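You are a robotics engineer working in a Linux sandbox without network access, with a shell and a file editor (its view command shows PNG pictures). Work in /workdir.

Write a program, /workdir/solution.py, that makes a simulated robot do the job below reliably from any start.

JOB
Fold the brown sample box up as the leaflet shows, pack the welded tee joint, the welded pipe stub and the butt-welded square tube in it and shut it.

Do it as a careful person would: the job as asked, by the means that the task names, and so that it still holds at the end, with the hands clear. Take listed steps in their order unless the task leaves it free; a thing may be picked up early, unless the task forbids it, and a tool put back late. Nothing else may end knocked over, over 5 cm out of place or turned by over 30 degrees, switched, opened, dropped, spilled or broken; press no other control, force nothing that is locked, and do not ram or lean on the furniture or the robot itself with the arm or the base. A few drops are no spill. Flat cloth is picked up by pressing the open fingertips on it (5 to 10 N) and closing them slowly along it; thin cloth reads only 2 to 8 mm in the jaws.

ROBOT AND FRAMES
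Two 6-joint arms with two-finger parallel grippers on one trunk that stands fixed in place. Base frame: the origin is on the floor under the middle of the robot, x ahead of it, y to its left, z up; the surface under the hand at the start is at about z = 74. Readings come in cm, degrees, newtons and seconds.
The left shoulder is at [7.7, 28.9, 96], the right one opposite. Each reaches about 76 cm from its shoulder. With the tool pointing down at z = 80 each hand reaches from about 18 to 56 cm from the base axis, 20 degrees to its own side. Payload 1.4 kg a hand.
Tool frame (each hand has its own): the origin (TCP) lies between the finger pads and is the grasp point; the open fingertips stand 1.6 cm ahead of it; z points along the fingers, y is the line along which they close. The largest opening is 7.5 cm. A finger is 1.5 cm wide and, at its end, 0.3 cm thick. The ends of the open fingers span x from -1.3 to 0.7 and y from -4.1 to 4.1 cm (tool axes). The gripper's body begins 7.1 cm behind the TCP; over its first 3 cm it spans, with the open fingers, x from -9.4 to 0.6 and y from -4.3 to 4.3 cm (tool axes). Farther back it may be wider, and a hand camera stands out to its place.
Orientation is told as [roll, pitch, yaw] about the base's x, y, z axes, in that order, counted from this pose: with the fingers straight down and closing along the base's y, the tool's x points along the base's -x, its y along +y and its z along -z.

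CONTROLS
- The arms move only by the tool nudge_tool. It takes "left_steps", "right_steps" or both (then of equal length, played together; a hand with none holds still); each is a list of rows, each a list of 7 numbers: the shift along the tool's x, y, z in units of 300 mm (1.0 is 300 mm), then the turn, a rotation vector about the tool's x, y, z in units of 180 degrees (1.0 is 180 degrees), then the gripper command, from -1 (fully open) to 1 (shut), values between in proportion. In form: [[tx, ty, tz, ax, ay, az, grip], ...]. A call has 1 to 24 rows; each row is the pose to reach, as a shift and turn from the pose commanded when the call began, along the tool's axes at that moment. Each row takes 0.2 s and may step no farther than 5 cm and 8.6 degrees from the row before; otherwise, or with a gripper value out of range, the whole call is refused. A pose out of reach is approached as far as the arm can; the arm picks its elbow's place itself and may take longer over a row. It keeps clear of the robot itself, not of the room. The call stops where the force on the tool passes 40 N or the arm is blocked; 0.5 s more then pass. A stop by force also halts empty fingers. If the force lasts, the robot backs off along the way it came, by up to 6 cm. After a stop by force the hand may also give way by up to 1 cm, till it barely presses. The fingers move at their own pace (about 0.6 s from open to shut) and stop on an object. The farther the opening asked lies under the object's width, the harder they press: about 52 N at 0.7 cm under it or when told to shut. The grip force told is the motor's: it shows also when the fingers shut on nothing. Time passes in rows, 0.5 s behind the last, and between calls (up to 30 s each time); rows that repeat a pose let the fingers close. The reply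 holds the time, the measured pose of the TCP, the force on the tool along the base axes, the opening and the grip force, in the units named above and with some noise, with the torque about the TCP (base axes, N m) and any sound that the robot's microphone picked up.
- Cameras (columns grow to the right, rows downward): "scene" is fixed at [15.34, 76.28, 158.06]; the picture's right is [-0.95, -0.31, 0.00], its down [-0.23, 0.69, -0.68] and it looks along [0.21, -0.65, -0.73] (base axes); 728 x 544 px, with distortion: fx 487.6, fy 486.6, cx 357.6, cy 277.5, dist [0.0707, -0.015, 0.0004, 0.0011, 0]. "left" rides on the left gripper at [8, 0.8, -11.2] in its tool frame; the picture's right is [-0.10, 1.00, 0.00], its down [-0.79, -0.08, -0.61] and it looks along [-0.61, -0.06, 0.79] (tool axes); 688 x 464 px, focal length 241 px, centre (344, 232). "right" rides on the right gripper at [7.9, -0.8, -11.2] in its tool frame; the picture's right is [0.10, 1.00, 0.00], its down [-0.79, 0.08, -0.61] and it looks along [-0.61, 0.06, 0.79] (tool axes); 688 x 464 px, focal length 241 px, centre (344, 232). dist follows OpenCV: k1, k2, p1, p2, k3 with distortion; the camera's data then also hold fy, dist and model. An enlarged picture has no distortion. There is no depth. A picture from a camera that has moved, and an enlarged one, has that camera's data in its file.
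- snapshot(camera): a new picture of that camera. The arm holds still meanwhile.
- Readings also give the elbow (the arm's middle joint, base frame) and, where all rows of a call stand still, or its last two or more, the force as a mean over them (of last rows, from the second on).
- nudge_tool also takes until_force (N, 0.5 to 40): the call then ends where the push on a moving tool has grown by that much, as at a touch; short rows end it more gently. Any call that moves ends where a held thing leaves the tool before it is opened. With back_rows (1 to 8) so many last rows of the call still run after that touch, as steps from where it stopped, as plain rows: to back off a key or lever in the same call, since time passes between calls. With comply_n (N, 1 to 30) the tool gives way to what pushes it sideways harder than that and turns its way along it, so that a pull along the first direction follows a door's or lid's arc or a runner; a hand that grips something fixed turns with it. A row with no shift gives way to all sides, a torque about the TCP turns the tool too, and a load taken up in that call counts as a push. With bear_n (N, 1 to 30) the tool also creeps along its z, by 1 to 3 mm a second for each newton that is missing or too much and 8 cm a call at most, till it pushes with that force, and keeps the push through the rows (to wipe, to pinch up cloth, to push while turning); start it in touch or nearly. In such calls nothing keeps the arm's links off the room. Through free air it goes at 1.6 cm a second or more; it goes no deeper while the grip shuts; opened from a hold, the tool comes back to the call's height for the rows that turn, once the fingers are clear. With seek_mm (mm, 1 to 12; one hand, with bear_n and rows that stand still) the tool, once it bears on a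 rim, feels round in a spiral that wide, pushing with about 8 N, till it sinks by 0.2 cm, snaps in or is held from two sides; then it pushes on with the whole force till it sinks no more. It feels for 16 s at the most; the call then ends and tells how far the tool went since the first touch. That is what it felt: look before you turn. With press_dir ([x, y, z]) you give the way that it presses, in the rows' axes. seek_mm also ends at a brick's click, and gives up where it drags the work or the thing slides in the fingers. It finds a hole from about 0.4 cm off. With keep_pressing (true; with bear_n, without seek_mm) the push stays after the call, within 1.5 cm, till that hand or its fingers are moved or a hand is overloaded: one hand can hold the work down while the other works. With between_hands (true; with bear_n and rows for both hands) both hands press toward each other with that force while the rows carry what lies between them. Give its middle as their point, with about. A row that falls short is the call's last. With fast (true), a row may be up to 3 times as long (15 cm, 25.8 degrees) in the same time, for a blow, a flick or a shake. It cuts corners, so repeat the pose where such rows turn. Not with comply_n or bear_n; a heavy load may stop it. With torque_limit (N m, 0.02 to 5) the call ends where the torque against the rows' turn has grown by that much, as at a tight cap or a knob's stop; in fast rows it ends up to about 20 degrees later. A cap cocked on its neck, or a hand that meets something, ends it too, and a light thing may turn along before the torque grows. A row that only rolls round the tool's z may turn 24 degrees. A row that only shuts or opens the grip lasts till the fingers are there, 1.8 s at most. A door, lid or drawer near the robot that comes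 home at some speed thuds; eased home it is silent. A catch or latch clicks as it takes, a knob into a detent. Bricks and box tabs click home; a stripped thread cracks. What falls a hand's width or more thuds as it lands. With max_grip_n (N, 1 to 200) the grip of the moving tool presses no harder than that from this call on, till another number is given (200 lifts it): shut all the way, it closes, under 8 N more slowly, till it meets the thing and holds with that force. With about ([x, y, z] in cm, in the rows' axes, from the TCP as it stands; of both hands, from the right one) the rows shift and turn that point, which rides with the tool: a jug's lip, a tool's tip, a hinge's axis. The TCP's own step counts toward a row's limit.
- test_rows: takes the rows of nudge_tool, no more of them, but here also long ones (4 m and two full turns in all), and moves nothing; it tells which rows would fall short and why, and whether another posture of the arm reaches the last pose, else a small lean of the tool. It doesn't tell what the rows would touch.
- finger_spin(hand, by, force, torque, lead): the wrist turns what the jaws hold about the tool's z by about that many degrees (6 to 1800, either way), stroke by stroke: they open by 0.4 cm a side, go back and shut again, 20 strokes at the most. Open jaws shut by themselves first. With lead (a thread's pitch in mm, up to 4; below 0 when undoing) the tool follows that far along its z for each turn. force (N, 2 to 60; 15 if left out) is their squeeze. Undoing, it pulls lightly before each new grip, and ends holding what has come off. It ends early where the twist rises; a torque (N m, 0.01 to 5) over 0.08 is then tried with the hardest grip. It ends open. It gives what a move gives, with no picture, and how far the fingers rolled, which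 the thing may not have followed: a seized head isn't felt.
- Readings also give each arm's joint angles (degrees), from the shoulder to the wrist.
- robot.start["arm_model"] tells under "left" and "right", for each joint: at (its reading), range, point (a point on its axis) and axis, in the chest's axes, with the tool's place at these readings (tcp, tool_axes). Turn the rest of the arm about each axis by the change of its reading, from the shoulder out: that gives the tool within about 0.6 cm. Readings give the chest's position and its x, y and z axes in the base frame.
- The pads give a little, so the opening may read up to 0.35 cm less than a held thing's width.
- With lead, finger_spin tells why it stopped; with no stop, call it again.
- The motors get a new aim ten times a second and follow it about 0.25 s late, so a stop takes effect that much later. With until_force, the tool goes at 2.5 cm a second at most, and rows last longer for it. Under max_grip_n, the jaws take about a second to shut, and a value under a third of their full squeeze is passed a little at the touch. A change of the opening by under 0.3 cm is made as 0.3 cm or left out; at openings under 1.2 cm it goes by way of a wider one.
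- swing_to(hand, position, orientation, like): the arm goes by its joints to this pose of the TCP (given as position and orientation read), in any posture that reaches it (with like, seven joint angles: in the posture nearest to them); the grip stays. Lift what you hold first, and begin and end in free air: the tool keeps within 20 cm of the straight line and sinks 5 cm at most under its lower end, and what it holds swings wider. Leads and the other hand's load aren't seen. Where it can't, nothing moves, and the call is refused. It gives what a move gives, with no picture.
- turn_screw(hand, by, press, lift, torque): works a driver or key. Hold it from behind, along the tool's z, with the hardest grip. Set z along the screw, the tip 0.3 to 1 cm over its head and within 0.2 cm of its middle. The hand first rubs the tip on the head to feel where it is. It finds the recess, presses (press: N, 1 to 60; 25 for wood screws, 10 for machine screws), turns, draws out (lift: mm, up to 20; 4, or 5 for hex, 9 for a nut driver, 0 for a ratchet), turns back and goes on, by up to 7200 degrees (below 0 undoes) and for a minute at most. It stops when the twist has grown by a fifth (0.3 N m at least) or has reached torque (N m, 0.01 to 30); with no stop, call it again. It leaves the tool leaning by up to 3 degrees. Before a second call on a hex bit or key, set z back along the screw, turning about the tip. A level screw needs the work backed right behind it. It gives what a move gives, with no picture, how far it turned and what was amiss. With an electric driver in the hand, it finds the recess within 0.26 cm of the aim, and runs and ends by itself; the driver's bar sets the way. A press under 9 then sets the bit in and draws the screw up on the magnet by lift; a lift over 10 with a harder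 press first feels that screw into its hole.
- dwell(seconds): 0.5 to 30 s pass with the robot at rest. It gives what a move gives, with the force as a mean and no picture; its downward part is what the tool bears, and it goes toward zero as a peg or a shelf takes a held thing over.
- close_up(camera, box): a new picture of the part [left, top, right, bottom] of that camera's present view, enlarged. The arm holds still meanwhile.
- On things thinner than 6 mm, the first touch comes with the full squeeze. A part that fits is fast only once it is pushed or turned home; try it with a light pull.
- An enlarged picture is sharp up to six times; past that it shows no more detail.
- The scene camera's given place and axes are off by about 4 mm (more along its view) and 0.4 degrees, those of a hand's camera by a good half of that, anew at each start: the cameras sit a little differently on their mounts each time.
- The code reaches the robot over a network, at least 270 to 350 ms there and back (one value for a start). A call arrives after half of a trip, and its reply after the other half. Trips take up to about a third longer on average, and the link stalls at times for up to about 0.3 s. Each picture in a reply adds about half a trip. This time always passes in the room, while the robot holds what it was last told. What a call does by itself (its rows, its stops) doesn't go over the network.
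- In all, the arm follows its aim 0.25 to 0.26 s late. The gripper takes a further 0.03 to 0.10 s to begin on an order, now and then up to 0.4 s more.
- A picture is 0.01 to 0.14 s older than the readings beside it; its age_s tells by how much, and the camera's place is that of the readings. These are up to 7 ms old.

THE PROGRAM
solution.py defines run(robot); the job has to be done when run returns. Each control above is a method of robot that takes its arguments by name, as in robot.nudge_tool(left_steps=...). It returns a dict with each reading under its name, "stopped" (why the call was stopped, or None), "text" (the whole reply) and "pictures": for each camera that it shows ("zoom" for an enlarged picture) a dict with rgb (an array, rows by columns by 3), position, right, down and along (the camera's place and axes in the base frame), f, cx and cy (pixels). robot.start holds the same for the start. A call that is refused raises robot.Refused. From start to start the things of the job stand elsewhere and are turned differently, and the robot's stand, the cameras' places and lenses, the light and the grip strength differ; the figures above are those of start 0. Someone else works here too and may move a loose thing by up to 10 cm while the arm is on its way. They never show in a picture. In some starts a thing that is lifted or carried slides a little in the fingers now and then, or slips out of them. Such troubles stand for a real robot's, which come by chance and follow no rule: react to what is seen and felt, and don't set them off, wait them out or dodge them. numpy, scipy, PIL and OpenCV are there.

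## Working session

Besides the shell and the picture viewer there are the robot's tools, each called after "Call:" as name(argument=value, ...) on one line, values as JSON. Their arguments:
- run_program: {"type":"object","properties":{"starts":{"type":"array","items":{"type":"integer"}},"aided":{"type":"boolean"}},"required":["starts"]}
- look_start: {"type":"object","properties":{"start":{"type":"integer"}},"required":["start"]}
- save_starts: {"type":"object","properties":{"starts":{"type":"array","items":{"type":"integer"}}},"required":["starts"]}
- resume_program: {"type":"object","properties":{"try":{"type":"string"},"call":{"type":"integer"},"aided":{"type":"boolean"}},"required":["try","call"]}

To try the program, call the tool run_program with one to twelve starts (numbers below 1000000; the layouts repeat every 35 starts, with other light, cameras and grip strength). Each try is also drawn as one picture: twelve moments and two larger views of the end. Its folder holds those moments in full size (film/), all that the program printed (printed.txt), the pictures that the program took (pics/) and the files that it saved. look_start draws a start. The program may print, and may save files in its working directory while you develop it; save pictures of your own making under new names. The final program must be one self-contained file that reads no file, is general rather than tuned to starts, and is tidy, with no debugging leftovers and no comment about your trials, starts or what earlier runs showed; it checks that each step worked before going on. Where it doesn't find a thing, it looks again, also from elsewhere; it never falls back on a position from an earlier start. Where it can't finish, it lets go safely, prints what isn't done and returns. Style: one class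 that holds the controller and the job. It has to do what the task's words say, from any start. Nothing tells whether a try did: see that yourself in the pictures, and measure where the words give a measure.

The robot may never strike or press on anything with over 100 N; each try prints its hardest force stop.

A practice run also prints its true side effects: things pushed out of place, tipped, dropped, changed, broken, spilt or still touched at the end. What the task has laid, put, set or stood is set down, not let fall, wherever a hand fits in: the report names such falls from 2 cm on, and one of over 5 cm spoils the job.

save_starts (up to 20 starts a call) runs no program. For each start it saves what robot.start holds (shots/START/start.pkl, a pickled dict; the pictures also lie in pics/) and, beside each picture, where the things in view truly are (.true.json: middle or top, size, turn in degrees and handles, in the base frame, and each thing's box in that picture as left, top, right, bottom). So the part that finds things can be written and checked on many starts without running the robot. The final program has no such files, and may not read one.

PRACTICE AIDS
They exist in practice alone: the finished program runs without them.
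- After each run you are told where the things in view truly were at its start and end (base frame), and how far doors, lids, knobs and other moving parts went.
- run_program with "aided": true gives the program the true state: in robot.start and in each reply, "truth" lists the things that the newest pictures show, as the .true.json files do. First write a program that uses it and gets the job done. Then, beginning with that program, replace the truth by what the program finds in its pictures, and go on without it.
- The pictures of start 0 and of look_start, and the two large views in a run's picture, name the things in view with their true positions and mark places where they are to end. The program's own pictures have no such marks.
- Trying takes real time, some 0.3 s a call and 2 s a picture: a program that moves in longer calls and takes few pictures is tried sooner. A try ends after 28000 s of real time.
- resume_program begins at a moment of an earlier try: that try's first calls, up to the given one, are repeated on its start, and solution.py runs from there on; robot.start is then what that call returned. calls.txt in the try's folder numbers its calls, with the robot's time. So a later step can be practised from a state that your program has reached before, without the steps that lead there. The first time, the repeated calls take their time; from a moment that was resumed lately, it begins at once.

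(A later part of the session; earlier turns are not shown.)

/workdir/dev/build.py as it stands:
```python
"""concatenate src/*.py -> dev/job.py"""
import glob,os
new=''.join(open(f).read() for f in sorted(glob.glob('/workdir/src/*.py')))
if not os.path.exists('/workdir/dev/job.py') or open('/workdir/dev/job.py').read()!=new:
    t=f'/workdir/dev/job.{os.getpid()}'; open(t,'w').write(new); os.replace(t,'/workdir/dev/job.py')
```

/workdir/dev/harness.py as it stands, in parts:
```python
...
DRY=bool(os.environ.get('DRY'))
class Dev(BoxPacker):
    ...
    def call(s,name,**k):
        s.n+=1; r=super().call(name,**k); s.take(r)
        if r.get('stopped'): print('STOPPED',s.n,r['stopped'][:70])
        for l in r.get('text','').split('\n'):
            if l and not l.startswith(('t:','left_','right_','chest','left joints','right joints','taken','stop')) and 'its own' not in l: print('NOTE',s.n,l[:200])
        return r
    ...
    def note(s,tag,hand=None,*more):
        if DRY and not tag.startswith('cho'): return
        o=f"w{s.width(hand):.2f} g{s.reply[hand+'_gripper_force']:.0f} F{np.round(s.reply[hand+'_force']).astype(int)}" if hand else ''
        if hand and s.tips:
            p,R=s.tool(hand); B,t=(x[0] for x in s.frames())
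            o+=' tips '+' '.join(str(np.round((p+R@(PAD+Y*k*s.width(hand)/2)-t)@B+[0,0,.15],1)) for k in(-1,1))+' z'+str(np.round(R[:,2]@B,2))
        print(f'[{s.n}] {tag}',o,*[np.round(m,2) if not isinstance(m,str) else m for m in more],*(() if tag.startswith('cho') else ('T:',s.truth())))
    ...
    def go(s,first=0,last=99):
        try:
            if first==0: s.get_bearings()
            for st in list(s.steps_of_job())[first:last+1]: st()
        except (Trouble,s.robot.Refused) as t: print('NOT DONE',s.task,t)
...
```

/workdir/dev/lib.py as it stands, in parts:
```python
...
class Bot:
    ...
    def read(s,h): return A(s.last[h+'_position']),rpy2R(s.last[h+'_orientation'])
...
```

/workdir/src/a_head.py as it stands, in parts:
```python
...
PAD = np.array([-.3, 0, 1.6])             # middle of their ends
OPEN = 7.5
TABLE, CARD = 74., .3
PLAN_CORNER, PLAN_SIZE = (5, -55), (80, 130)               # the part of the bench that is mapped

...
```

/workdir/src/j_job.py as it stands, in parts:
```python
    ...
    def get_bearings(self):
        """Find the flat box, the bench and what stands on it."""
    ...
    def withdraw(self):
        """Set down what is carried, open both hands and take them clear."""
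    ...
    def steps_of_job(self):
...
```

```bash
cd /workdir; cat src/g_steps.py src/h_lid.py
```

```text
    # ------------------------------------------------------------------ sides, ears, wings and flap

    def ways_to_lift(self, name, tops):
        """Hands and places for lifting a flap by its edge and turning it to one of `tops`."""
        for hand, offset, camera, top in product(HANDS, FLAPS[name][1], (-1, 1), tops):
            flap = self.flap(name, offset, camera)
            poses = [(flap.hinge + out * flap.out + up * Z, flap.axes(angle)) for out, up, angle in
                     ((2.5, 0, 86), (2.5, 8, 90), (2, 2, 124), (-2, 0, 86), (-2, 8, 90))]
            poses.append((flap.hinge + (flap.length - 1.5) * flap.way(top), flap.axes(top)))
            yield SimpleNamespace(hand=hand, name=name, place=(name, offset, camera), top=top, poses=poses,
                                  cost=abs(offset) / 10 + (max(tops) - top) / 12, tag=(name, offset, camera, top))

    def loosen(self, hand, place, slope, inset, roll):
        """Work at a crease until its flap's edge stands at `slope`."""
        name, flap = place[0], self.flap(*place)
        self.approach(hand, self.aim(hand, flap.hinge + 2 * flap.out + 7 * Z, flap.axes(90)), OPEN)
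        for _ in range(4):
            if self.slope(place) >= slope:
                return
            self.break_crease(hand, self.flap(*place), self.slope(place), inset, roll)
            self.moved(.6, {name: (self.angle(name) + slope, 2 + slope / 2)})
            self.look(hand)
            self.note('broken')
        if self.slope(place) < .7 * slope:
            raise Trouble(f'the {name} does not lift')

    def fold_flap(self, names, upright, tops, wait):
        """Fold the handiest of these flaps so far over, and for so long, that it springs back to upright."""
        way = self.choose(lambda: (way for name in names for way in self.ways_to_lift(name, tops)))
        hand, name, place, lap = way.hand, way.name, way.place, 1.7
        if self.angle(name) > 48:
            self.pinch(hand, self.edge_grip(place, lap), {name: 87})
        else:
            self.loosen(hand, place, 11.5, 1.2, 34)
            lap = self.grab(hand, self.flap(*place), self.slope(place))
            if not self.holds_card(hand):
                raise Trouble(f'the {name} was missed')
        top = way.top if lap < 3 else min(way.top, 125)
        self.swing(hand, self.flap(*place), lap, steps(87, top, 8))
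        self.call('dwell', seconds=wait if top > 130 or name == 'lid flap' else .5); self.note('top', hand)
        self.swing(hand, self.flap(*place), lap, steps(top, 85, 8))
        self.let_go(hand, 6, 5)
        self.moved(1, {name: (.6 * top - 5, 25)})
        self.look(hand); self.note('swung')
        for _ in range(2 if top < 130 else 0):
            if 48 < self.angle(name) < upright:
                self.press_over(hand, self.flap(*place), self.angle(name), wait)
                self.moved(.7, {name: (upright, 15)})
                self.look(hand); self.note('pressed')

    def fold_ear(self, names, top, wait):
        """Pinch the handiest of these ears from above, and twist it in."""
        def ways():
            for name, hand, camera, stand in product(names, HANDS, (-1, 1), (80, 87)):
                side, crease, _, _ = PANELS[name]
                su, sv = np.sign(crease)
                grip = self.grip(name, (su * 13.6, sv * 12.3), (su, 0), camera)
                poses = [self.gripped(grip, self.bent({side: stand, name: a})) for a in (self.angle(name), 80, 120, top)]
                yield SimpleNamespace(hand=hand, name=name, grip=grip, angles={side: stand}, cost=(87 - stand) / 10,
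                                      poses=poses + [(p + 6 * Z, R) for p, R in poses[:3:2]], tag=(name, camera, stand))

        def twist(start, end, push):
            self.carry(hand, way.grip, [self.bent({**way.angles, name: a}) for a in steps(start, end, 10)], push)

        way = self.choose(ways)
        hand, name = way.hand, way.name
        self.pinch(hand, way.grip, way.angles)
        twist(self.angle(name), top, 5)
        self.call('dwell', seconds=wait); self.note('top', hand)
        twist(top, 95, 3)
        self.let_go(hand, 2.5, 4)
        self.moved(.6, {name: (85, 25), PANELS[name][0]: (self.angle(PANELS[name][0]), 3)})
        self.look(hand); self.note('ear')

    # ------------------------------------------------------------------ the rolled front

    def front_hand(self):
        return 'right' if cos(self.state[BOX[2]]) > 0 else 'left'

    def curl(self):
        return self.angle('wall top') + self.angle('inner wall')

    def front_edge(self, flap, wall, curl):
        """The outer corner of the front's edge, at these angles of the wall and of what is above it."""
        return flap.hinge + 5.31 * flap.way(wall) + 5.8 * flap.way(wall + curl) + CARD / 2 * flap.way(wall + curl - 90)

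    def lift_path(self, place, wall0, curl0):
        """Rows (place, tool axes, point of the tool, opening, push) that lift the front by its edge."""
        flap, path = self.flap('front wall', *place), []
        for wall, curl, lap, tool, width, inward, up in through(
                (wall0, curl0, 1.2, 86, 6, 6, -1), (wall0 + 10, curl0 + 12, 1.2, 68, 6, 6, 1),
                (45, curl0 + 12, 1.5, 68, 5, 4, 0), (88, curl0 + 12, 1.8, 87, 4, 4, 0), size=5):
            tip = self.front_edge(flap, wall, curl) - lap * flap.way(tool)
            tip[2] = max(tip[2], TABLE)
            path.append((tip, flap.axes(tool), flap.pad(width), width, up * Z - inward * flap.out))
        return path

    def roll_path(self, place, rows):
        """Rows (place, tool axes, point of the tool, opening, push) for the finger that rolls the front in."""
        flap = self.flap('front wall', *place)
        return [(flap.hinge - inside * flap.out + height * Z, flap.axes(tool), flap.pad(-width), width,
                 -inward * flap.out - down * Z) for inside, height, tool, width, inward, down in rows]

    def commands(self, hand, path):
        return [(*self.aim(hand, p, R, at, push), width) for p, R, at, width, push in path]

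    @staticmethod
    def poses(path):
        return [(p + R @ (PAD - at), R) for p, R, at, _, _ in path]

    def choose_for_front(self):
        """One hand lifts and rolls the front, while the other holds the base."""
        def ways():
            for place in product((-5, -2.5, 0, 2.5, 5), (-1, 1)):
                lift = self.poses(self.lift_path(place, 0, 4)[::4]) * bool(self.angle('front wall') < 30)
                roll = self.poses(self.roll_path(place, [(-7, 7, 70, 3, 0, 0), *ROLL[::3], (.8, 1, 98, 1, 0, 0)]))
                yield SimpleNamespace(hand=self.front_hand(), place=place, cost=abs(place[0]) / 10, tag=place,
                                      poses=lift + roll + [(p + 6 * Z, R) for p, R in (lift[:1] + roll[::4])],
                                      stages=[lift[-1:] + roll[1:]])

        return self.choose(ways, lambda: self.ways_to_hold(OTHER[self.front_hand()], 2.5, (-20, -30)))

    def fold_front(self):
        """Raise the front wall, roll its top and the inner wall over, and click the tabs home."""
        if self.angle('front wall') < 30 and self.slope(('wall top', 0, 1)) < 2.5:
            way = self.choose(lambda: self.ways_to_lift('wall top', (90,)))
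            self.loosen(way.hand, way.place, 2.5, 1.1, 28)
        way, aid = self.choose_for_front()
        self.hold_down(aid.hand, aid.spot, aid.R, 20); self.note('held', aid.hand); self.mark('held')
        if self.angle('front wall') < 30:
            self.raise_front(way.hand, way.place)
        self.mark('raised')
        self.roll_front(way.hand, way.place)
        self.mark('rolled')
        self.latch_front(way.hand, way.place, aid)

    def raise_front(self, hand, place):
        p, R, at, width, _ = self.lift_path(place, self.angle('front wall'), self.curl())[0]
        self.approach(hand, self.aim(hand, p + 6 * Z, R, at), width)
        path = self.lift_path(place, self.angle('front wall'), self.curl())
        p, R, at, width, _ = path[0]
        start = p + .8 * self.flap('front wall', *place).out
        near = self.aim(hand, start + 1.3 * Z, R, at)
        self.move({hand: [near]}, step=1.5, hold=1)
        self.settle(hand, near)
        self.touch_down(hand, start, R, at, 2)
        commands = self.commands(hand, path)
        self.move({hand: commands[:1]}, step=.7, hold=2)
        self.move({hand: commands[1:]}, hold=3); self.note('lift', hand)
        self.move({hand: [self.aim(hand, p, R, at) for p, R, at, _, _ in path[:-12:-2]]})
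        self.lift_off(hand, 5)
        self.moved(.7, {'front wall': (40, 20), 'wall top': (self.angle('wall top') + 5, 5)})
        self.look(hand); self.note('raised')
        if self.angle('front wall') < 30:
            raise Trouble('the front wall did not come up')

    def creep(self, hand, path):
        """Follow a path row by row, making up for what the soft joints give."""
        lead = np.zeros(3)
        for p, R, at, width, push in path:
            for _ in range(3):
                self.move({hand: [(*self.aim(hand, p + lead, R, at, push), width)]}, step=1, turn=4, hold=1)
                miss = self.point(hand, at) - p
                lead = np.clip(lead - .7 * miss, [-2.5, -2.5, -3.5], [2.5, 2.5, 0])
                self.note('r', hand, lead)
                if np.linalg.norm(np.maximum(miss, [-9, -9, 0])) < .7:
                    break

    def roll_front(self, hand, place):
        flap, wall, curl = self.flap('front wall', *place), self.angle('front wall'), self.curl()
        lap = np.interp(wall + curl, [80, 110], [1.7, 2.2])
        tip = self.front_edge(flap, wall, curl) - lap * flap.way(max(wall + curl, 86)) - flap.hinge
        inside, height = -tip @ flap.out, tip[2]
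        rows = [(inside - 2.2, height, 72, 3, 0, 0), (inside - .4, height, 72, 3, 0, 0)]
        rows += [(-2.5, 8.9, 72, 4, 1, 0)] * bool(curl < 30) + [row for row in ROLL if row[1] < 5.6 + 4.3 * cos(curl + 5)]
        path = self.roll_path(place, rows)
        self.travel(hand, self.commands(hand, path)[0][:2], 3)
        self.tips = True
        self.creep(hand, path[1:])

    def latch_front(self, hand, place, aid):
        """Squeeze the foot of the rolled wall until its tabs find their slots, and press them home."""
        def squeeze(widths, tool, grip, push):
            foot = flap.hinge + (.15 + 4.5 * tan(tool - 90)) * flap.out + 1. * Z
            self.move({hand: [(*self.aim(hand, foot, flap.axes(tool), flap.pad(w), -push * Z), w) for w in widths]},
                      hold=4, max_grip_n=grip)
            self.note(f'{tool} {grip} {widths[-1]}', hand, str(self.clicks))

        flap, self.clicks = self.flap('front wall', *place), 0
        for tool in (98, 98, 101, 95):
            squeeze([3, 2.5, 2, 1.5, 1, 0], tool, 200, 4)
            for grip in (20, 11, 6):
                squeeze([0], tool, grip, 8)
            squeeze([3], 91, 200, 2)
            squeeze([2, 1, 0, 0], 91, 7, 0)
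            if self.width(hand) < 1.3 or self.clicks:
                break
        foot, R = self.point(hand, PAD), flap.axes(90)
        squeeze([3], 90, 200, 0)
        for inside in (.15, .4, -.1):
            top = vec(*foot[:2], flap.hinge[2] + 5.6) - inside * flap.out
            above = self.aim(hand, top + 1.5 * Z, R, PAD)
            self.move({hand: [above, (*above, 0)]}, hold=3)
            self.settle(hand, above)
            self.touch_down(hand, top, R, PAD, 26); self.note('press', hand, str(self.clicks))
            self.lift_off(hand, 2)
            if self.clicks >= 2:
                break
        self.lift_off(aid.hand, 7)
        self.lift_off(hand, 3)
        self.park(aid.hand)
        self.moved(.5, {**{f'{side} side': (88, 2) for side in HANDS}, **{f'{side} front ear': (90, 1) for side in HANDS}})
        if self.clicks:
            self.moved(0, {'front wall': (90, .5), 'wall top': (89, .04), 'inner wall': (91, .04)})
        else:
            self.moved(0, {'front wall': (65, 15), 'wall top': (45, 15), 'inner wall': (55, 15)})
        self.look(hand); self.note('front'); self.tips = False

    # ------------------------------------------------------------------ the back wall and the lid

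    def lift_lid(self):
        """Break the back wall's crease: lift the lid by a wing, while the other hand holds the base."""
        def states(wing, walls):
            return [self.bent({'back wall': wall, 'lid': 0, wing: 88}) for wall in walls]

        def ways():
            for (wing, su), (camera, lean), top in product((('left lid wing', -1), ('right lid wing', 1)),
                                                           ((1, 20), (1, 38), (-1, -20)), (66, 55)):
                grip = self.grip(wing, (su * 12.3, 21), (su, 0), -su * camera, lean)
                poses = [self.gripped(grip, state) for state in states(wing, (0, top / 2, top))]
                poses += [(p - 6 * R[:, 2], R) for p, R in poses[:2]]
                yield SimpleNamespace(hand=OTHER[self.front_hand()], wing=wing, grip=grip, top=top, poses=poses,
                                      stages=[poses], cost=(66 - top) / 10, tag=(wing, camera, lean, top))

        way, aid = self.choose(ways, lambda: self.ways_to_hold(self.front_hand(), 3, (15, 28)))
        hand = way.hand
        self.hold_down(aid.hand, aid.spot, aid.R, 18); self.note('held', aid.hand)
        self.pinch(hand, way.grip, {way.wing: 88})
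        self.carry(hand, way.grip, states(way.wing, steps(self.angle('back wall'), way.top, 5)), 0); self.note('up', hand)
        self.call('dwell', seconds=8)
        self.carry(hand, way.grip, states(way.wing, steps(way.top, 24, 5)), 0)
        self.let_go(hand, 5, 6)
        self.lift_off(aid.hand, 7)
        self.moved(.5, {'back wall': (20, 10), 'lid': (0, 6), way.wing: (self.angle(way.wing), 4)})
        self.look(hand); self.note('lifted')

    def raise_back(self):
        """Push the lid upright from behind, while the other hand holds the base."""
        wall, lid = self.angle('back wall'), self.angle('lid')
        if wall < 10:
            return self.lift_lid()
        back = [(89, lid, 3.5, 0, 90, OPEN, 0), (55, lid, 3, .5, 90, OPEN, 0),
                (42, lid, -1, 1.5, 88, OPEN, 0), (42, lid, -6.5, 1.5, 84, OPEN, 0)]
        way, aid = self.choose(lambda: self.ways_astride_lid(self.lid_corners(wall, lid)[:4], back),
                               lambda: self.ways_to_hold(self.front_hand(), 1, (15, 28)))
        self.hold_down(aid.hand, aid.spot, aid.R, 16); self.note('held', aid.hand)
        self.push_lid(way.hand, way.place, 4)
        self.call('dwell', seconds=8); self.note('upright', way.hand)
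        self.follow_lid(way.hand, way.place, back)
        self.lift_off(aid.hand, 7)
        self.moved(.5, {'back wall': (44, 12), 'lid': (lid, 8)})
        self.look(way.hand); self.note('raised')

    def ways_astride_lid(self, helped, alone):
        """Places for the hand on the lid's end; the other hand helps on the first part of its way."""
        for place in product((-3, 0, 3), (-1, 1), (0, 22)):
            helped_poses, lone_poses = (self.poses(self.lid_path(place, leg)[::-3]) for leg in (helped, alone))
            yield SimpleNamespace(hand=OTHER[self.front_hand()], place=place, cost=abs(place[0]) / 6 + place[2] / 20,
                                  poses=helped_poses + lone_poses, stages=[helped_poses], tag=place)

    def lid_path(self, place, corners):
        """Rows (place, tool axes, point of the tool, opening, push) for a hand astride the lid's end."""
        crease, path = self.flap('back wall', *place[:2]), []
        for wall, lid, below, away, tool, width, push in through(*corners, size=5):
            corner = crease.hinge + 5.31 * crease.way(wall) + 16.32 * crease.way(wall + lid)
            down, normal = (crease.way(max(wall + lid, tool) + turn) for turn in (180, -90))
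            path.append((corner + below * down + (CARD / 2 + away) * normal, crease.axes(tool, place[2]),
                         crease.pad(width), width, -push * normal))
        return path

    @staticmethod
    def lid_corners(wall, lid):
        """The lid's way: angles of wall and lid, the outer fingertip's distance from the lid's end
        and from its face, the tool's angle, the opening and the push."""
        tool, push = np.interp(wall + lid, [15, 40], [72, 90]), np.interp(wall + lid, [20, 45], [3.5, 0])
        return [(wall, lid, -4, 1.5, tool, OPEN, 0), (wall, lid, 2.5, 1.5, tool, OPEN, 0),
                (wall, lid, 2.5, 0, tool, OPEN, push), (89, max(lid, 0), 3.5, 0, 90, OPEN, 1.5), (90, max(lid, 30), 4, 0, 90, OPEN, 3),
                (90, 54, 4, 0, 86, OPEN, 2), (90, 56, 4, 0, 88, 6.3, 2), (90, 58, 4, 0, 98, 5.5, 2),
                (90, 62, 4, 0, 110, 4.4, 2), (90, 74, 4, 0, 120, 4.3, 2.5), (90, 82, 4, 0, 122, 4.4, 2.5),
                (90, 82, 4, 0, 95, 4.8, 2.5), (90, 84, 4, 0, 85, OPEN, 3), (90, 90, 4, 0, 80, OPEN, 10)]

    def follow_lid(self, hand, place, corners):
        for a, b in zip(corners, corners[1:]):
            self.move({hand: self.commands(hand, self.lid_path(place, [a, b]))}, step=1.5); self.note('lid', hand)

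    def push_lid(self, hand, place, legs):
        """Get a finger behind the lid's end, and go the first legs of the lid's way."""
        def corners():
            return self.lid_corners(self.angle('back wall'), self.angle('lid'))

        self.approach(hand, self.commands(hand, self.lid_path(place, corners()))[0][:2], OPEN)
        self.follow_lid(hand, place, corners()[:legs])
        return corners()[legs - 1:]

    def shut_lid(self):
        """Swing the lid over with one finger behind it, while the other finger tucks its flap in.

        At first the other hand stands on the bench before the box, so that it cannot slide."""
        def aids():
            base = self.frames()[0][0]
            R = tool_axes(base @ vec(0, tan(33), -1), -base @ Y)
            for u in (-2, 0, 2):
                poses = [(self.on('base', u, v, height), R) for v, height in ((-10.7, 0), (-10.7, 8), (-20, 4))]
                yield SimpleNamespace(hand=self.front_hand(), spot=(u, -10.7, -CARD / 2), R=R, poses=poses,
                                      stages=[poses[:1]], cost=abs(u) / 4, tag=u)

        corners = self.lid_corners(self.angle('back wall'), self.angle('lid'))
        way, aid = self.choose(lambda: self.ways_astride_lid(corners[:5], corners[4:]), aids)
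        hand = way.hand
        self.hold_down(aid.hand, aid.spot, aid.R, 10, OPEN); self.note('held', aid.hand); self.tips = True
        rest = self.push_lid(hand, way.place, 5)
        self.lift_off(aid.hand, 1)
        self.move({aid.hand: [self.aim(aid.hand, *aid.poses[2], PAD)]})
        self.moved(1, {'back wall': (88, 3), 'lid': (rest[0][1], 10)})
        self.look(aid.hand); self.note('looked'); self.mark('over')
        self.park(aid.hand)
        self.follow_lid(hand, way.place, rest)
        self.lift_off(hand, 8)
        self.call('dwell', seconds=10)
        self.moved(.7, {'back wall': (88, 10), 'lid': (85, 15), 'lid flap': (88, 3)})
        self.look(hand); self.note('end')
```

```bash
cd /workdir; cat src/i_pack.py src/j_job.py dev/harness.py
```

```text
    # ------------------------------------------------------------------ the samples

    def in_box_axes(self, centre):
        return rot(Z, -self.state[BOX[2]])[:2, :2] @ (centre - self.state[BOX[:2]])

    def see_samples(self, view, expected=None):
        """Note the samples in a picture. One that is expected under the hand may have tipped over."""
        def unclaimed(part, others):
            return all(np.linalg.norm(part.centre - other.centre) > 3 for other in others)

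        patches = [fits for fits in self.find_samples(view) if all(
            np.linalg.norm(self.in_box_axes(fits['pipe stub'].centre) - place) > 3.5 for place in self.packed.values())]
        found = [max(fits.values(), key=lambda part: part.match) for fits in patches]
        found = {part.kind: part for part in sorted(found, key=lambda part: part.match)
                 if part.match > .7 and part.kind not in self.packed}
        if expected and expected not in found:
            others = [part for kind, part in (self.parts | found).items() if kind != expected]
            for part in sorted((fits[expected] for fits in patches), key=lambda part: part.match):
                below = np.linalg.norm(part.centre - self.point(view['name'])[:2]) < 12
                if below and part.match > .45 and unclaimed(part, others):
                    found[expected] = part
        self.parts = {kind: part for kind, part in self.parts.items() if unclaimed(part, found.values())}
        for kind, part in found.items():
            if (abs(self.in_box_axes(part.centre)) > [9.5, 8]).any() or self.angle('front wall') < 80:
                self.parts[kind] = part
            elif kind not in self.parts:
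                self.packed[kind] = self.in_box_axes(part.centre)

    def loose_samples(self):
        """Find the samples that are not packed yet: from afar first, then from over the bench."""
        def missing():
            return [kind for kind in SAMPLES if kind not in self.parts and kind not in self.packed]

        if not missing():
            return list(self.parts)
        for hand in HANDS:
            self.park(hand)
        self.see_samples(self.close_up(prism(product((self.bench_edge, 72), (self.bench_end + 5, 8)), 3) + TABLE * Z))
        for heading, joints in product((15, 45, -10, 70), ((12, 100, 48), (25, 85, 40), (0, 115, 57))):
            if missing():
                self.travel('right', self.pose_for('right', (heading, *joints, 90, 0))[:2], OPEN)
                self.see_samples(self.snapshot('right'))
        self.note('stock')
        if missing():
            raise Trouble(f'the {missing()[0]} is not seen')
        return list(self.parts)

    def ways_to_take(self, part, hands, leans):
        """Grips across a sample; the tool may lean along it and across it."""
        turns = range(0, 360, 30) if part.kind == 'pipe stub' else (0, 180)
        for hand, turn, (along, across) in product(hands, turns, leans):
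            heading = rot(Z, part.yaw + turn) @ X
            R = rot(heading, across) @ self.leaning(heading, along)
            p = vec(*part.centre, TABLE + 1.1)
            yield SimpleNamespace(hand=hand, part=part, lean=(along, across), poses=[(p, R), (p + 7 * Z, R)],
                                  cost=np.hypot(along, 1.5 * across) / 8, tag=(turn, along, across))

    @staticmethod
    def leaning(heading, along):
        return tool_axes(-Z * cos(along) - heading * sin(along), heading)

    def best_here(self, ways):
        score, _, way, _ = self.best(self.state[BOX][None], [0], lambda: ways)
        return score, way

    def pick_up(self, kind, hands, leans):
        """Hover over a sample until it is seen under the fingers, and take it. Returns the way taken."""
        for _ in range(4):
            part = self.parts[kind]
            score, way = self.best_here(self.ways_to_take(part, hands, leans))
            if score + way.cost < -1:
                raise Trouble(f'the {kind} is out of reach')
            hand, (p, R) = way.hand, way.poses[0]
            self.park(OTHER[hand])
            self.travel(hand, self.aim(hand, p + 7 * Z, R, PAD), OPEN)
            self.parts.pop(kind)
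            self.see_samples(self.snapshot(hand), kind)
            if kind not in self.parts:
                raise Trouble(f'the {kind} is not where it was')
            shift = self.parts[kind].centre - part.centre
            turn = wrap(self.parts[kind].yaw - part.yaw, 180) * (kind != 'pipe stub')
            self.note('hover', hand, kind, str(way.tag), shift, turn, self.parts[kind].match)
            if np.linalg.norm(shift) < 1.5 and abs(turn) < 8:
                break
        p, R = p + vec(*shift, 0), rot(Z, turn) @ R
        near = self.aim(hand, p + 2.5 * Z, R, PAD)
        self.move({hand: [near]}, hold=1)
        self.settle(hand, near)
        self.move({hand: [self.aim(hand, p, R, PAD)]}, step=1, hold=1)
        self.set_jaws(hand, 0, max_grip_n=200); self.note('taken', hand, self.point(hand, PAD) - p)
        del self.parts[kind]
        self.load = hand, kind
        if self.width(hand) < .24:
            raise Trouble(f'the {kind} was missed')
        return way

    def put_down(self, hand, kind, p, R):
        """Lower a sample until it rests on what is under it, and let go."""
        near = self.aim(hand, p + 1.8 * Z, R, PAD)
        self.move({hand: [near]}, step=1.5, hold=1)
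        self.settle(hand, near)
        self.touch_down(hand, p, R, PAD, 4); self.note('put', hand, self.point(hand, PAD) - p)
        self.load = None
        self.let_go(hand, min(OPEN, self.width(hand) + 1.5), 7)
        self.see_samples(self.snapshot(hand), kind)

    def awkward_samples(self):
        """Those that lie in the way of the folding, or that no upright hand can take."""
        return [kind for kind in self.loose_samples()
                if self.parts[kind].centre[1] > -15 and self.angle('front wall') < 80
                or self.best_here(self.ways_to_take(self.parts[kind], ['right'], [(0, 0)]))[0] < 3]

    def move_aside(self, kinds):
        """Lay the nearest of these samples on a free and handy spot to the right of the box."""
        def ways():
            rim = self.rim()[:, :2]
            for x, y, turn in product(np.arange(self.bench_edge + 6, 50, 3), range(-33, -16, 3), range(90, 271, 30)):
                p, R = vec(x, y, TABLE + 1.1), self.leaning(rot(Z, turn) @ X, take.lean[0])
                crowded = max(0, 6.5 - self.clearance(p[None])[0], 9 - np.linalg.norm(rim - p[:2], axis=1).min())
                yield SimpleNamespace(hand=take.hand, poses=[(p, R), (p + 5 * Z, R)], turn=turn,
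                                      cost=2 * crowded + np.linalg.norm(p[:2] - (42, -26)) / 10 + abs(turn - 180) / 90)

        kind = min(kinds, key=lambda kind: self.parts[kind].centre[0])
        take = self.pick_up(kind, ['right'], list(product((0, 12, 22, 32), (-30, -15, 0, 15, 30))))
        put = self.best_here(ways())[1]
        p, R = put.poses[0]
        self.travel(put.hand, self.aim(put.hand, p + 2.5 * Z, R, PAD), floor=3.5)
        self.put_down(put.hand, kind, p, R)
        self.parts.setdefault(kind, SimpleNamespace(kind=kind, centre=p[:2], yaw=put.turn))

    def pack(self, kinds):
        """Lay the nearest of these samples lengthwise in its lane of the box, or where else there is room."""
        def room(spot):
            return min([5.3] + [np.linalg.norm((spot - place) * [1, .7]) for place in self.packed.values()])

        def ways():
            for camera, along in ((-1, 0), (1, 0), (-1, 12), (-1, 24)):
                score, _ = self.best_here(self.ways_to_take(self.parts[kind], ['right'], [(along, 0)]))
                R = self.leaning(camera * self.frames()[0][0] @ Y, along)
                yield SimpleNamespace(hand='right', along=along, R=R, cost=9 - score, tag=(camera, along),
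                                      poses=[(self.on('base', *spot, height), R) for height in (1.25, 9)])

        awkward = self.awkward_samples()
        if awkward:
            return self.move_aside(awkward)
        kind = max(kinds, key=lambda kind: self.parts[kind].centre[1])
        spot = max([vec(LANES[kind], 0)] + [vec(u, v) for v in (0, -2.5, 2.5) for u in LANES.values()], key=room)
        put = self.choose(ways)
        hand = put.hand
        self.pick_up(kind, [hand], [(put.along, 0)])
        self.approach(hand, self.aim(hand, *put.poses[1], PAD), floor=3.5)
        self.put_down(hand, kind, self.on('base', *spot, 1.25), put.R)
        if kind not in self.parts:
            self.packed.setdefault(kind, spot)

    # ------------------------------------------------------------------ the job

    def get_bearings(self):
        """Find the flat box, the bench and what stands on it."""
        views = [self.view(name, self.robot.start['pictures'][name]) for name in ('scene', *HANDS)]
        for view in views[1:]:
            self.find_fingertips(view)
        found = self.find_blank(views)
        for hand in HANDS:
            self.park(hand)
        views = [self.snapshot(name) for name in ('scene', *HANDS)]
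        if not (found or self.find_blank(views)):
            raise Trouble('the flat box is not seen')
        self.map_bench(views)

    def withdraw(self):
        """Set down what is carried, open both hands and take them clear."""
        self.command = {hand: self.reading(hand) for hand in HANDS}
        (carrier, kind), self.load = self.load or (None, None), None
        if carrier and self.width(carrier) > .2:
            p, R = self.tool(carrier)
            self.move({carrier: [self.aim(carrier, vec(*p[:2], TABLE + .5), R, PAD)]}, step=.7, until_force=15)
        for hand in HANDS:
            if self.point(hand)[2] < TABLE + 24 and not self.parked(hand):
                self.set_jaws(hand, min(OPEN, self.width(hand) + 2), max_grip_n=200)
                self.lift_off(hand, max(3, TABLE + 8 - self.point(hand)[2]))
        if carrier:
            self.set_jaws(carrier, OPEN)
            self.see_samples(self.snapshot(carrier), kind)
        for hand in HANDS * 2:
            try:
                self.park(hand)
            except Trouble:
                self.move({hand: [(self.command[hand][0] + vec(0, 5 * SIGN[hand], 3), self.command[hand][1])]})

    def achieve(self, task, left_to_do, action, creases=()):
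        """Work at a task until nothing of it is left; after a mishap, withdraw and look afresh.

        `left_to_do` is told how many degrees short a fold may be: that grows with the attempts.
        """
        self.task, confused, fewest, vain = task, False, np.inf, 0
        while vain < 7:
            vain += 1
            try:
                if confused:
                    self.withdraw()
                    self.moved(2, {name: (self.angle(name), 30) for name in creases})
                    self.look(self.front_hand())
                    confused = False
                names = left_to_do(3 * max(0, vain - 2))
                if not names:
                    self.mark(task)
                    return
                if len(names) < fewest:
                    fewest, vain = len(names), 1
                action(names)
            except (Trouble, self.robot.Refused) as trouble:
                print(f'{task}: {trouble}')
                confused = True
        raise Trouble('no attempt worked')

    def short_of(self, least):
        """The test for creases that have to stand at these angles at least."""
        return lambda slack: [name for name, angle in least.items() if self.angle(name) < angle - slack]

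    def fold(self, task, least, action):
        self.achieve(task, self.short_of(least), action, least)

    def pair(self, name, least):
        return {f'{side} {name}': least for side in HANDS}

    def steps_of_job(self):
        yield lambda: self.achieve('move the samples aside', lambda _: self.awkward_samples(), self.move_aside)
        yield lambda: self.fold('fold the sides up', self.pair('side', 77),
                                lambda names: self.fold_flap(names, 82, (120, 143), 30))
        yield lambda: self.fold('fold in the front ears', self.pair('front ear', 79),
                                lambda names: self.fold_ear(names, 152, 12))
        yield lambda: self.fold('fold in the back ears', self.pair('back ear', 83),
                                lambda names: self.fold_ear(names, 157, 25))
        yield lambda: self.fold('roll the front wall', {'front wall': 86, 'wall top': 80, 'inner wall': 80},
                                lambda _: self.fold_front())
        yield lambda: self.fold('fold up the lid wings', self.pair('lid wing', 78),
                                lambda names: self.fold_flap(names, 83, (120, 146, 154), 20))
        yield lambda: self.fold('fold up the lid flap', {'lid flap': 55},
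                                lambda names: self.fold_flap(names, 0, (122,), 8))
        yield lambda: self.fold('raise the back wall', {'back wall': 33, 'lid': -20}, lambda _: self.raise_back())
        yield lambda: self.achieve('pack the samples', lambda _: self.loose_samples(), self.pack)
        yield lambda: self.fold('shut the lid', {'back wall': 84, 'lid': 86}, lambda _: self.shut_lid())

    def run(self):
        try:
            self.get_bearings()
            for step in self.steps_of_job():
                step()
        except (Trouble, self.robot.Refused) as trouble:
            print(f'Not done, from this step on: {self.task} ({trouble})')
        self.withdraw()
import sys,pickle,os,time,json; sys.path.insert(0,'/workdir/dev')
import runpy; runpy.run_path('/workdir/dev/build.py')
from job import *
import job
np.set_printoptions(precision=2,suppress=True,linewidth=200)
SHORT={n:''.join(w[0] for w in n.split()).upper() for n in NAMES}
VERBOSE,FIX=False,True
DRY=bool(os.environ.get('DRY'))
class Dev(BoxPacker):
    def __init__(s,robot,resume=None):
        s.n=0; s.T={}; s.k=0; s.log=[]
        if resume:
            run,name=resume
            if not os.path.exists(f'/workdir/runs/{run}/mark_{name}.pkl'):
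                V,d=pickle.load(open(f'/workdir/runs/{run}/view_{name:03d}.pkl','rb')); s.__dict__.update(d); s.edges=s.edge_samples(); s.reply=s.reply|{'pictures':{}}
                s.scene={**pickle.load(open(f"/workdir/shots/{int(run.split('start')[1])%35}/start.pkl",'rb'))['pictures']['scene'],'name':'scene'} if 'scene' not in d else d['scene']
                BoxPacker.track(s,[s.view(v['name'],v) for v in V])
            else: s.__dict__.update(pickle.load(open(f'/workdir/runs/{run}/mark_{name}.pkl','rb')))
            s.packed=dict(s.packed); s.robot=robot; s.log=[]; s.clicks=getattr(s,'clicks',0); s.edges=s.edge_samples()
            if DRY: robot.resume(s)
        else: super().__init__(robot)
        s.take(robot.start)
    def take(s,r):
        for t in r.get('truth') or []: s.T[t['name'].replace('brown sample box ','')]=t
    def mark(s,name):
        print('MARK',name,'call',s.n,'t',s.reply['t'])
        if DRY: return
        pickle.dump({k:v for k,v in s.__dict__.items() if k not in('robot','log')}|{'reply':s.reply|{'pictures':{}}},open(f'mark_{s.n}.pkl','wb'))
    def call(s,name,**k):
        s.n+=1; r=super().call(name,**k); s.take(r)
        if r.get('stopped'): print('STOPPED',s.n,r['stopped'][:70])
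        for l in r.get('text','').split('\n'):
            if l and not l.startswith(('t:','left_','right_','chest','left joints','right joints','taken','stop')) and 'its own' not in l: print('NOTE',s.n,l[:200])
        return r
    def move(s,ways,step=3.,turn=7.,hold=0,**k):
        P={h:s.rows(h,w,step,turn) for h,w in ways.items()}; n=max(map(len,P.values()))
        cur={h:(P[h]+P[h][-1:]*n)[:n] if h in P else [(*s.command[h],s.jaws[h])]*n for h in HANDS}
        B={h:[s.body(h,*x) for x in cur[h][::2]+cur[h][-1:]] for h in HANDS}
        g=min(s.gap(a,b) for a,b in zip(*B.values())); m=min(s.freedom(h,p,R) for h in P for p,R,_ in P[h])
        pl=min((np.linalg.norm(np.maximum(0,np.maximum(vec(-15,-43,86)-b[:-9,:3],b[:-9,:3]-vec(15,43,92))),axis=1)-b[:-9,3]).min() for h in P for b in B[h])
        if g<.5 or m<1 or pl<1: print(f'WARN call {s.n+1} gap {g:.1f} joint {m:.0f} plat {pl:.1f}')
        return super().move(ways,step,turn,hold,**k)
    def aim(s,hand,point,R,at=TIP,push=None): return super().aim(hand,point,R,at,None if DRY else push)
    def truth(s):
        b=s.T.get('brown sample box')
        if not b: return ''
        return ' '.join(f"{SHORT[n]}={s.T[n]['now']:.0f}" for n in NAMES[1:] if n in s.T and abs(s.T[n]['now'])>=1.5 and (s.show is None or SHORT[n] in s.show))+f" |{b['centre'][0]},{b['centre'][1]},{b['yaw']:.0f}"+(f" tilt {b['tilt']} z{b['centre'][2]}" if b['tilt'] else '')
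    def est(s): return ' '.join(f"{SHORT[n]}={s.angle(n):.0f}" for n in NAMES[1:] if abs(s.angle(n))>=1.5)+' |%.1f,%.1f,%.1f'%tuple(s.state[BOX])
    def note(s,tag,hand=None,*more):
        if DRY and not tag.startswith('cho'): return
        o=f"w{s.width(hand):.2f} g{s.reply[hand+'_gripper_force']:.0f} F{np.round(s.reply[hand+'_force']).astype(int)}" if hand else ''
        if hand and s.tips:
            p,R=s.tool(hand); B,t=(x[0] for x in s.frames())
            o+=' tips '+' '.join(str(np.round((p+R@(PAD+Y*k*s.width(hand)/2)-t)@B+[0,0,.15],1)) for k in(-1,1))+' z'+str(np.round(R[:,2]@B,2))
        print(f'[{s.n}] {tag}',o,*[np.round(m,2) if not isinstance(m,str) else m for m in more],*(() if tag.startswith('cho') else ('T:',s.truth())))
    def overlay(s,view,tag=''):
        cam=s.camera(view); im=view['rgb'].copy(); e,px,_,_,on=s.visible_edges(cam,s.frames(),s.edges)
        for p,o in zip(px,on): cv2.circle(im,(int(p[0]),int(p[1])),1,(255,0,0) if o else (0,255,0),-1)
        cv2.putText(im,tag,(4,18),0,.6,(255,255,0),2); return im[...,::-1]
    def errors(s):
        b=s.T.get('brown sample box')
        if not b or not hasattr(s,'gauge'): return np.zeros(3),{}
        d=s.state[BOX]-s.gauge-np.r_[b['centre'][:2],b['yaw']]; d[2]=wrap(d[2])
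        return d,{n:s.angle(n)-s.T[n]['now'] for n in NAMES[1:] if n in s.T}
    def track(s,views):
        if DRY: return [100]*len(views)
        pickle.dump(([{k:x for k,x in v.items() if k not in('light','tone')} for v in views],{k:v for k,v in s.__dict__.items() if k not in('robot','log','scene')}|{'scene':s.scene|{'rgb':np.zeros(s.scene['rgb'].shape[:2]+(0,))},'reply':s.reply|{'pictures':0}}),open(f'view_{s.n:03d}.pkl','wb'))
        t=time.process_time(); m=super().track(views); t=time.process_time()-t; d,e=s.errors()
        cv2.imwrite(f'ov_{s.n:03d}.png',np.hstack([cv2.resize(i,(i.shape[1]*464//i.shape[0],464)) for i in (s.overlay(v,f'{s.n}') for v in views)]))
        bad=abs(d[:2]).max()>.9 or abs(d[2])>2.5 or any(abs(x)>9 for x in e.values())
        if bad or VERBOSE: print(f'[{s.n}] look {list(map(int,m))}',np.round(d,1),*[f'{SHORT[n]}{x:+.0f}' for n,x in e.items() if abs(x)>2.5],'BAD'*int(bad))
        if bad and FIX: s.cheat()
        return m
    def peek(s,hand):
        if s.peeking and not DRY: s.call('snapshot',camera=hand)
    peeking=False; show=None; tips=False
    def cheat(s,box=True,spread=2.):
        "take angles (and a rough box pose) from the truth"
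        if DRY: return
        for n in NAMES[1:]:
            if n in s.T: s.expect(CREASE[n],spread if abs(s.T[n]['now'])>1 else .3,s.T[n]['now'])
        b=s.T['brown sample box']
        if box: s.expect(BOX,[.4,.4,1],np.r_[b['centre'][:2],b['yaw']]+s.gauge)
    def find_blank(s,V):
        if DRY: s.V0=V
        ok=super().find_blank(V); b=s.T.get('brown sample box')
        if b: s.gauge=(s.state[BOX]-np.r_[b['centre'][:2],b['yaw']])*[1,1,0]
        return ok
    def moved(s,by,creases=None):
        if DRY:
            s.clicks=2
            creases={n:((88 if a>60 and n.split()[-1] in('side','ear','wing','lid') else a),.1) for n,(a,_) in (creases or {}).items()}
            if s.task=='shut the lid' and 'lid flap' in creases: creases['lid']=(90,.1)
        super().moved(by,creases)
    def find_samples(s,view):
        if not DRY: return super().find_samples(view)
        if not hasattr(s,'world'): s.world={k:SimpleNamespace(kind=k,centre=np.array(t['centre'][:2]),yaw=t['yaw'],match=.9) for k in SAMPLES for n,t in s.T.items() if k in n}
        return [{j:SimpleNamespace(**{**p.__dict__,'kind':j,'match':.9*(j==k)}) for j in SAMPLES} for k,p in s.world.items()]
    def put_down(s,hand,kind,p,R):
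        if DRY: s.world[kind]=SimpleNamespace(kind=kind,centre=p[:2],yaw=atan2(R[1,0],R[0,0]),match=.9)
        super().put_down(hand,kind,p,R)
        s.note('placed',None,kind,'seen' if kind in s.parts or kind in s.packed else 'NOT SEEN',*[str(t['centre'])+str(t['tilt']) for n,t in s.T.items() if kind in n])
    def map_bench(s,V):
        if DRY: V=s.V0
        super().map_bench(V)
    def go(s,first=0,last=99):
        try:
            if first==0: s.get_bearings()
            for st in list(s.steps_of_job())[first:last+1]: st()
        except (Trouble,s.robot.Refused) as t: print('NOT DONE',s.task,t)
class Mock:
    class Refused(Exception): pass
    def __init__(s,n):
        s.start=pickle.load(open(f'/workdir/shots/{n%35}/start.pkl','rb')); T={}
        for c in ['scene','left','right']:
            for t in json.load(open(f'/workdir/shots/{n%35}/pics/000_{c}.true.json'))['things']: T[t['name']]=t
        s.start['truth']=list(T.values()); s.r=dict(s.start); s.r['text']=''
        s.c={h:(np.array(s.start[h+'_position']),Rotation.from_euler('xyz',s.start[h+'_orientation'],degrees=True).as_matrix()@DOWN) for h in HANDS}
    def resume(s,b):
        s.c=dict(b.command); s.start=dict(s.start,truth=[]); s.r={**b.reply,'truth':[],'text':'','stopped':None,'pictures':s.r['pictures']}
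    def nudge_tool(s,**k):
        for h in HANDS:
            if h+'_steps' in k:
                r=np.array(k[h+'_steps'][-1]); p,R=s.c[h]; s.c[h]=(p+R@r[:3]*30,R@rot(r[3:6]*180)); s.r[h+'_gripper_width']=max(.25,3.75*(1-r[6]))
                s.r[h+'_position']=list(s.c[h][0]); s.r[h+'_orientation']=list(Rotation.from_matrix(s.c[h][1]@DOWN).as_euler('xyz',degrees=True))
        return dict(s.r)
    def snapshot(s,camera): return dict(s.r)
    def close_up(s,camera,box): return {**s.r,'pictures':{**s.r['pictures'],'zoom':s.r['pictures'][camera]}}
    def dwell(s,seconds): return dict(s.r)
```

```bash
cd /workdir; ls runs | tail -8; tail -20 runs/091*/printed.txt; tail -3 runs/091*/calls.txt; ls runs/090_start27 | grep -v ov_ | grep -v view_; tail -30 runs/090_start27/printed.txt; nproc; free -g
```

```text
089_start27
090_start27
091_start48
091_start53
091_start58
091_start65
091_start66
091_start67
calls.txt
film
film.png
mark_451.pkl
mark_475.pkl
pics
printed.txt
solution.py
[650] back w0.21 g52 F[-2 -1 -3] tips [-9.9 17.1 10. ] [-10.1  17.1  10. ] z[ 0.01  0.28 -0.96] T: BW=38 L=-3 LF=70 LBE=91 LLW=89 RBE=86 RLW=83 |29.2,15.9,-21
[654] lifted  T: BW=15 L=-2 LF=70 LBE=91 LLW=89 RBE=86 RLW=83 |29.2,15.9,-21
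[658] raised  T: BW=15 L=-2 LF=70 LBE=91 LLW=89 RBE=86 RLW=83 |29.2,15.9,-21
[658] choose  4.82 [ 28.93  16.18 -21.06]
[658] chose  left ('left lid wing', -1, -20, 50, -1) (-1, -20, 28) 4.82
[666] held w0.00 g40 F[-1 -2 13] tips [-4.5  2.8  0.1] [-4.5  2.8  0.1] z[-0.29  0.44 -0.85] T: BW=15 L=-2 LF=70 LBE=91 LLW=89 RBE=86 RLW=83 |29.2,15.9,-21
[671] pinched w0.21 g52 F[ 0 -1  0] tips [-10.   20.3   6.1] [-10.2  20.3   6.1] z[ 0.01 -0.11 -0.99] T: BW=15 L=-2 LF=70 LBE=91 LLW=89 RBE=86 RLW=83 |29.2,15.9,-21
[672] up w0.21 g52 F[ 0  1 -2] tips [-9.8 15.  11.7] [-10.   15.   11.7] z[ 0.02  0.51 -0.86] T: BW=46 L=3 LF=70 LBE=91 LLW=88 RBE=86 RLW=83 |29.2,15.9,-21
[674] back w0.21 g52 F[-2 -1 -1] tips [-9.8 17.4 10.1] [-10.   17.4  10.1] z[ 0.01  0.29 -0.96] T: BW=35 LF=70 LBE=91 LLW=89 RBE=86 RLW=83 |29.2,15.9,-21
[678] lifted  T: BW=16 L=-2 LF=70 LBE=91 LLW=89 RBE=86 RLW=83 |29.2,15.9,-21
[683] raised  T: BW=16 L=-2 LF=70 LBE=91 LLW=89 RBE=86 RLW=83 |29.2,15.9,-21
[683] choose  4.82 [ 28.91  16.18 -21.11]
[683] chose  left ('left lid wing', -1, -20, 50, -1) (-1, -20, 28) 4.82
[691] held w0.00 g30 F[-3 -4 15] tips [-4.3  2.7  0.1] [-4.3  2.7  0.1] z[-0.29  0.43 -0.85] T: BW=16 L=-2 LF=70 LBE=91 LLW=89 RBE=86 RLW=83 |29.2,16.0,-21
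[696] pinched w0.21 g52 F[0 0 0] tips [-9.9 20.   6.1] [-10.1  20.    6.1] z[ 0.01 -0.1  -1.  ] T: BW=16 L=-2 LF=70 LBE=91 LLW=88 RBE=86 RLW=83 |29.2,16.0,-21
[697] up w0.21 g51 F[ 0  1 -4] tips [-9.8 14.8 11.7] [-10.   14.8  11.7] z[ 0.02  0.5  -0.86] T: BW=49 LF=70 LBE=91 LLW=88 RBE=86 RLW=83 |29.2,16.0,-21
[699] back w0.21 g52 F[ 3  0 -1] tips [-9.8 17.3 10. ] [-10.   17.3  10. ] z[ 0.01  0.28 -0.96] T: BW=37 L=-2 LF=70 LBE=91 LLW=89 RBE=86 RLW=83 |29.2,16.0,-21
[703] lifted  T: BW=15 L=-2 LF=70 LBE=91 LLW=89 RBE=86 RLW=83 |29.2,16.0,-21
[707] raised  T: BW=15 L=-2 LF=70 LBE=91 LLW=89 RBE=86 RLW=83 |29.2,16.0,-21
[707] choose  4.82 [ 28.91  16.23 -21.12]
[707] chose  left ('left lid wing', -1, -20, 50, -1) (-1, -20, 28) 4.82
WARN call 715 gap 19.5 joint 42 plat 1.0
[715] held w0.00 g39 F[-2 -1 13] tips [-4.5  2.8  0.1] [-4.5  2.8  0.1] z[-0.29  0.44 -0.85] T: BW=15 L=-2 LF=70 LBE=91 LLW=89 RBE=86 RLW=83 |29.2,16.0,-21
[720] pinched w0.21 g52 F[2 1 1] tips [-10.   20.2   6.1] [-10.2  20.2   6.1] z[ 0.01 -0.11 -0.99] T: BW=16 L=-3 LF=70 LBE=91 LLW=89 RBE=86 RLW=83 |29.2,16.0,-21
[721] up w0.21 g52 F[ 1  1 -3] tips [-9.8 14.8 11.7] [-10.   14.8  11.7] z[ 0.02  0.5  -0.86] T: BW=48 L=2 LF=70 LBE=91 LLW=88 RBE=86 RLW=83 |29.2,16.0,-21
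[723] back w0.21 g53 F[-2 -2 -3] tips [-9.9 17.3 10.1] [-10.1  17.3  10.1] z[ 0.01  0.28 -0.96] T: BW=36 LF=70 LBE=91 LLW=88 RBE=86 RLW=83 |29.2,16.0,-21
[727] lifted  T: BW=15 L=-2 LF=70 LBE=91 LLW=88 RBE=86 RLW=83 |29.1,16.0,-21
WARN call 728 gap 4.6 joint 42 plat 1.0
[732] raised  T: BW=15 L=-2 LF=70 LBE=91 LLW=88 RBE=86 RLW=83 |29.1,16.0,-21
NOT DONE raise the back wall no attempt worked
2
               total        used        free      shared  buff/cache   available
Mem:               3           0           3           0           0           3
Swap:              0           0           0tail: option used in invalid context -- 2
tail: option used in invalid context -- 3
```

```bash
cd /workdir; python3 - <<'E'
import re
s=open('src/j_job.py').read()
s=s.replace("while vain < 7:","while vain < ATTEMPTS:")
open('src/j_job.py','w').write(s)
s=open('src/a_head.py').read()
s=s.replace("OPEN = 7.5\n","OPEN = 7.5\nATTEMPTS = 7                              # at one task, without getting on\n")
open('src/a_head.py','w').write(s)
s=open('dev/harness.py').read()
s=s.replace("""        try:
            if first==0: s.get_bearings()
            for st in list(s.steps_of_job())[first:last+1]: st()
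        except (Trouble,s.robot.Refused) as t: print('NOT DONE',s.task,t)
""","""        import traceback
        if not DRY: job.ATTEMPTS=4
        if first==0: s.get_bearings()
        for st in list(s.steps_of_job())[first:last+1]:
            try: st()
            except (Trouble,s.robot.Refused) as t:
                print('NOT DONE',s.task,t); s.withdraw()
                if DRY: return
            except TimeoutError: print('OUT OF CALLS'); return
            except Exception:
                print('CRASH',s.task,traceback.format_exc()); s.withdraw()
        s.withdraw(); s.show=None; s.call('snapshot',camera='scene'); s.note('END')
""")
s=s.replace("""        s.n+=1; r=super().call(name,**k)""","""        if s.n>s.cap and not DRY: raise TimeoutError
        s.n+=1; r=super().call(name,**k)""")
s=s.replace("peeking=False;","cap=900; peeking=False;")
open('dev/harness.py','w').write(s)
E
cat > solution.py <<'E'
import sys; sys.path.insert(0,'/workdir/dev')
from harness import *
def run(robot):
    Dev(robot).go()
E
cat dev/dryall.py dev/dry.py; for n in 4 13; do python3 dev/dry.py $n | tail -8; done; for d in runs/091*; do echo $d; grep -c . $d/printed.txt; tail -n 2 $d/printed.txt; done
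```

```text
"""dry run of the whole job on several layouts: compact report"""
import os,sys,io,contextlib,re,traceback; os.environ['DRY']='1'; os.environ['OMP_NUM_THREADS']='1'; os.environ['OPENBLAS_NUM_THREADS']='1'; sys.path.insert(0,'/workdir/dev')
import harness
from multiprocessing import Pool
os.makedirs('/tmp/dry',exist_ok=True); os.chdir('/tmp/dry')
def one(n):
    o=io.StringIO()
    with contextlib.redirect_stdout(o):
        try: b=harness.Dev(harness.Mock(n)); b.go()
        except Exception: print('CRASH',traceback.format_exc()[-300:].replace('\n',' '))
    t=o.getvalue(); open(f'{n}.txt','w').write(t); L=t.split('\n')
    sc=[float(l.split()[-1]) for l in L if '] chose' in l]
    warn=[l[10:] for l in L if l.startswith('WARN')]
    other=sorted({l[:70] for l in L if l and not l.startswith(('[','MARK','WARN'))})
    return f"{n}: calls {b.n} slides {t.count('] choose')-t.count('] chose')} low {[round(s,1) for s in sc if s<3]} warns {len(warn)} {warn[:2]} {other}"
if __name__=='__main__':
    for r in Pool(2).imap(one,list(map(int,sys.argv[1:])) or range(35)): print(r,flush=True)
import os,sys,runpy; os.environ['DRY']='1'; sys.path.insert(0,'/workdir/dev')
import harness
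os.makedirs('/tmp/dry',exist_ok=True); os.chdir('/tmp/dry')
runpy.run_path('/workdir/solution.py')['run'](harness.Mock(int(sys.argv[1])))
[434] chose  right (-1, 12) None 7.37
[451] choose  5.38 [ 36.  13. -14.]
[451] chose  right (-1, 24) None 5.38
MARK pack the samples call 467 t 0.0
[467] choose  8.01 [ 36.  13. -14.]
[467] chose  left (3, -1, 0) 0 8.01
MARK over call 485 t 0.0
MARK shut the lid call 499 t 0.0
[453] chose  right (-1, 12) None 7.5
[469] choose  7.5 [ 42.   4. -21.]
[469] chose  right (-1, 12) None 7.5
MARK pack the samples call 485 t 0.0
[485] choose  7.9 [ 42.   4. -21.]
[485] chose  left (0, -1, 22) 0 7.9
MARK over call 503 t 0.0
MARK shut the lid call 517 t 0.0
runs/091_start48
12
    raise Trouble(f'the {missing()[0]} is not seen')
job.Trouble: the square tube is not seen
runs/091_start53
5
tee joint [0.1 0.3] 1 0.88
20:10:07 20:10:33 2 7
runs/091_start58
5
tee joint [-0.1  0. ] 1 0.87
20:10:03 20:10:44 2 12
runs/091_start65
5
pipe stub [ 0.1 -0.1] 0 0.9
20:10:07 20:10:33 2 7
runs/091_start66
5
pipe stub [0.4 0.3] 0 0.92
20:10:50 20:11:15 2 7
runs/091_start67
12
    raise Trouble(f'the {missing()[0]} is not seen')
job.Trouble: the square tube is not seen
```

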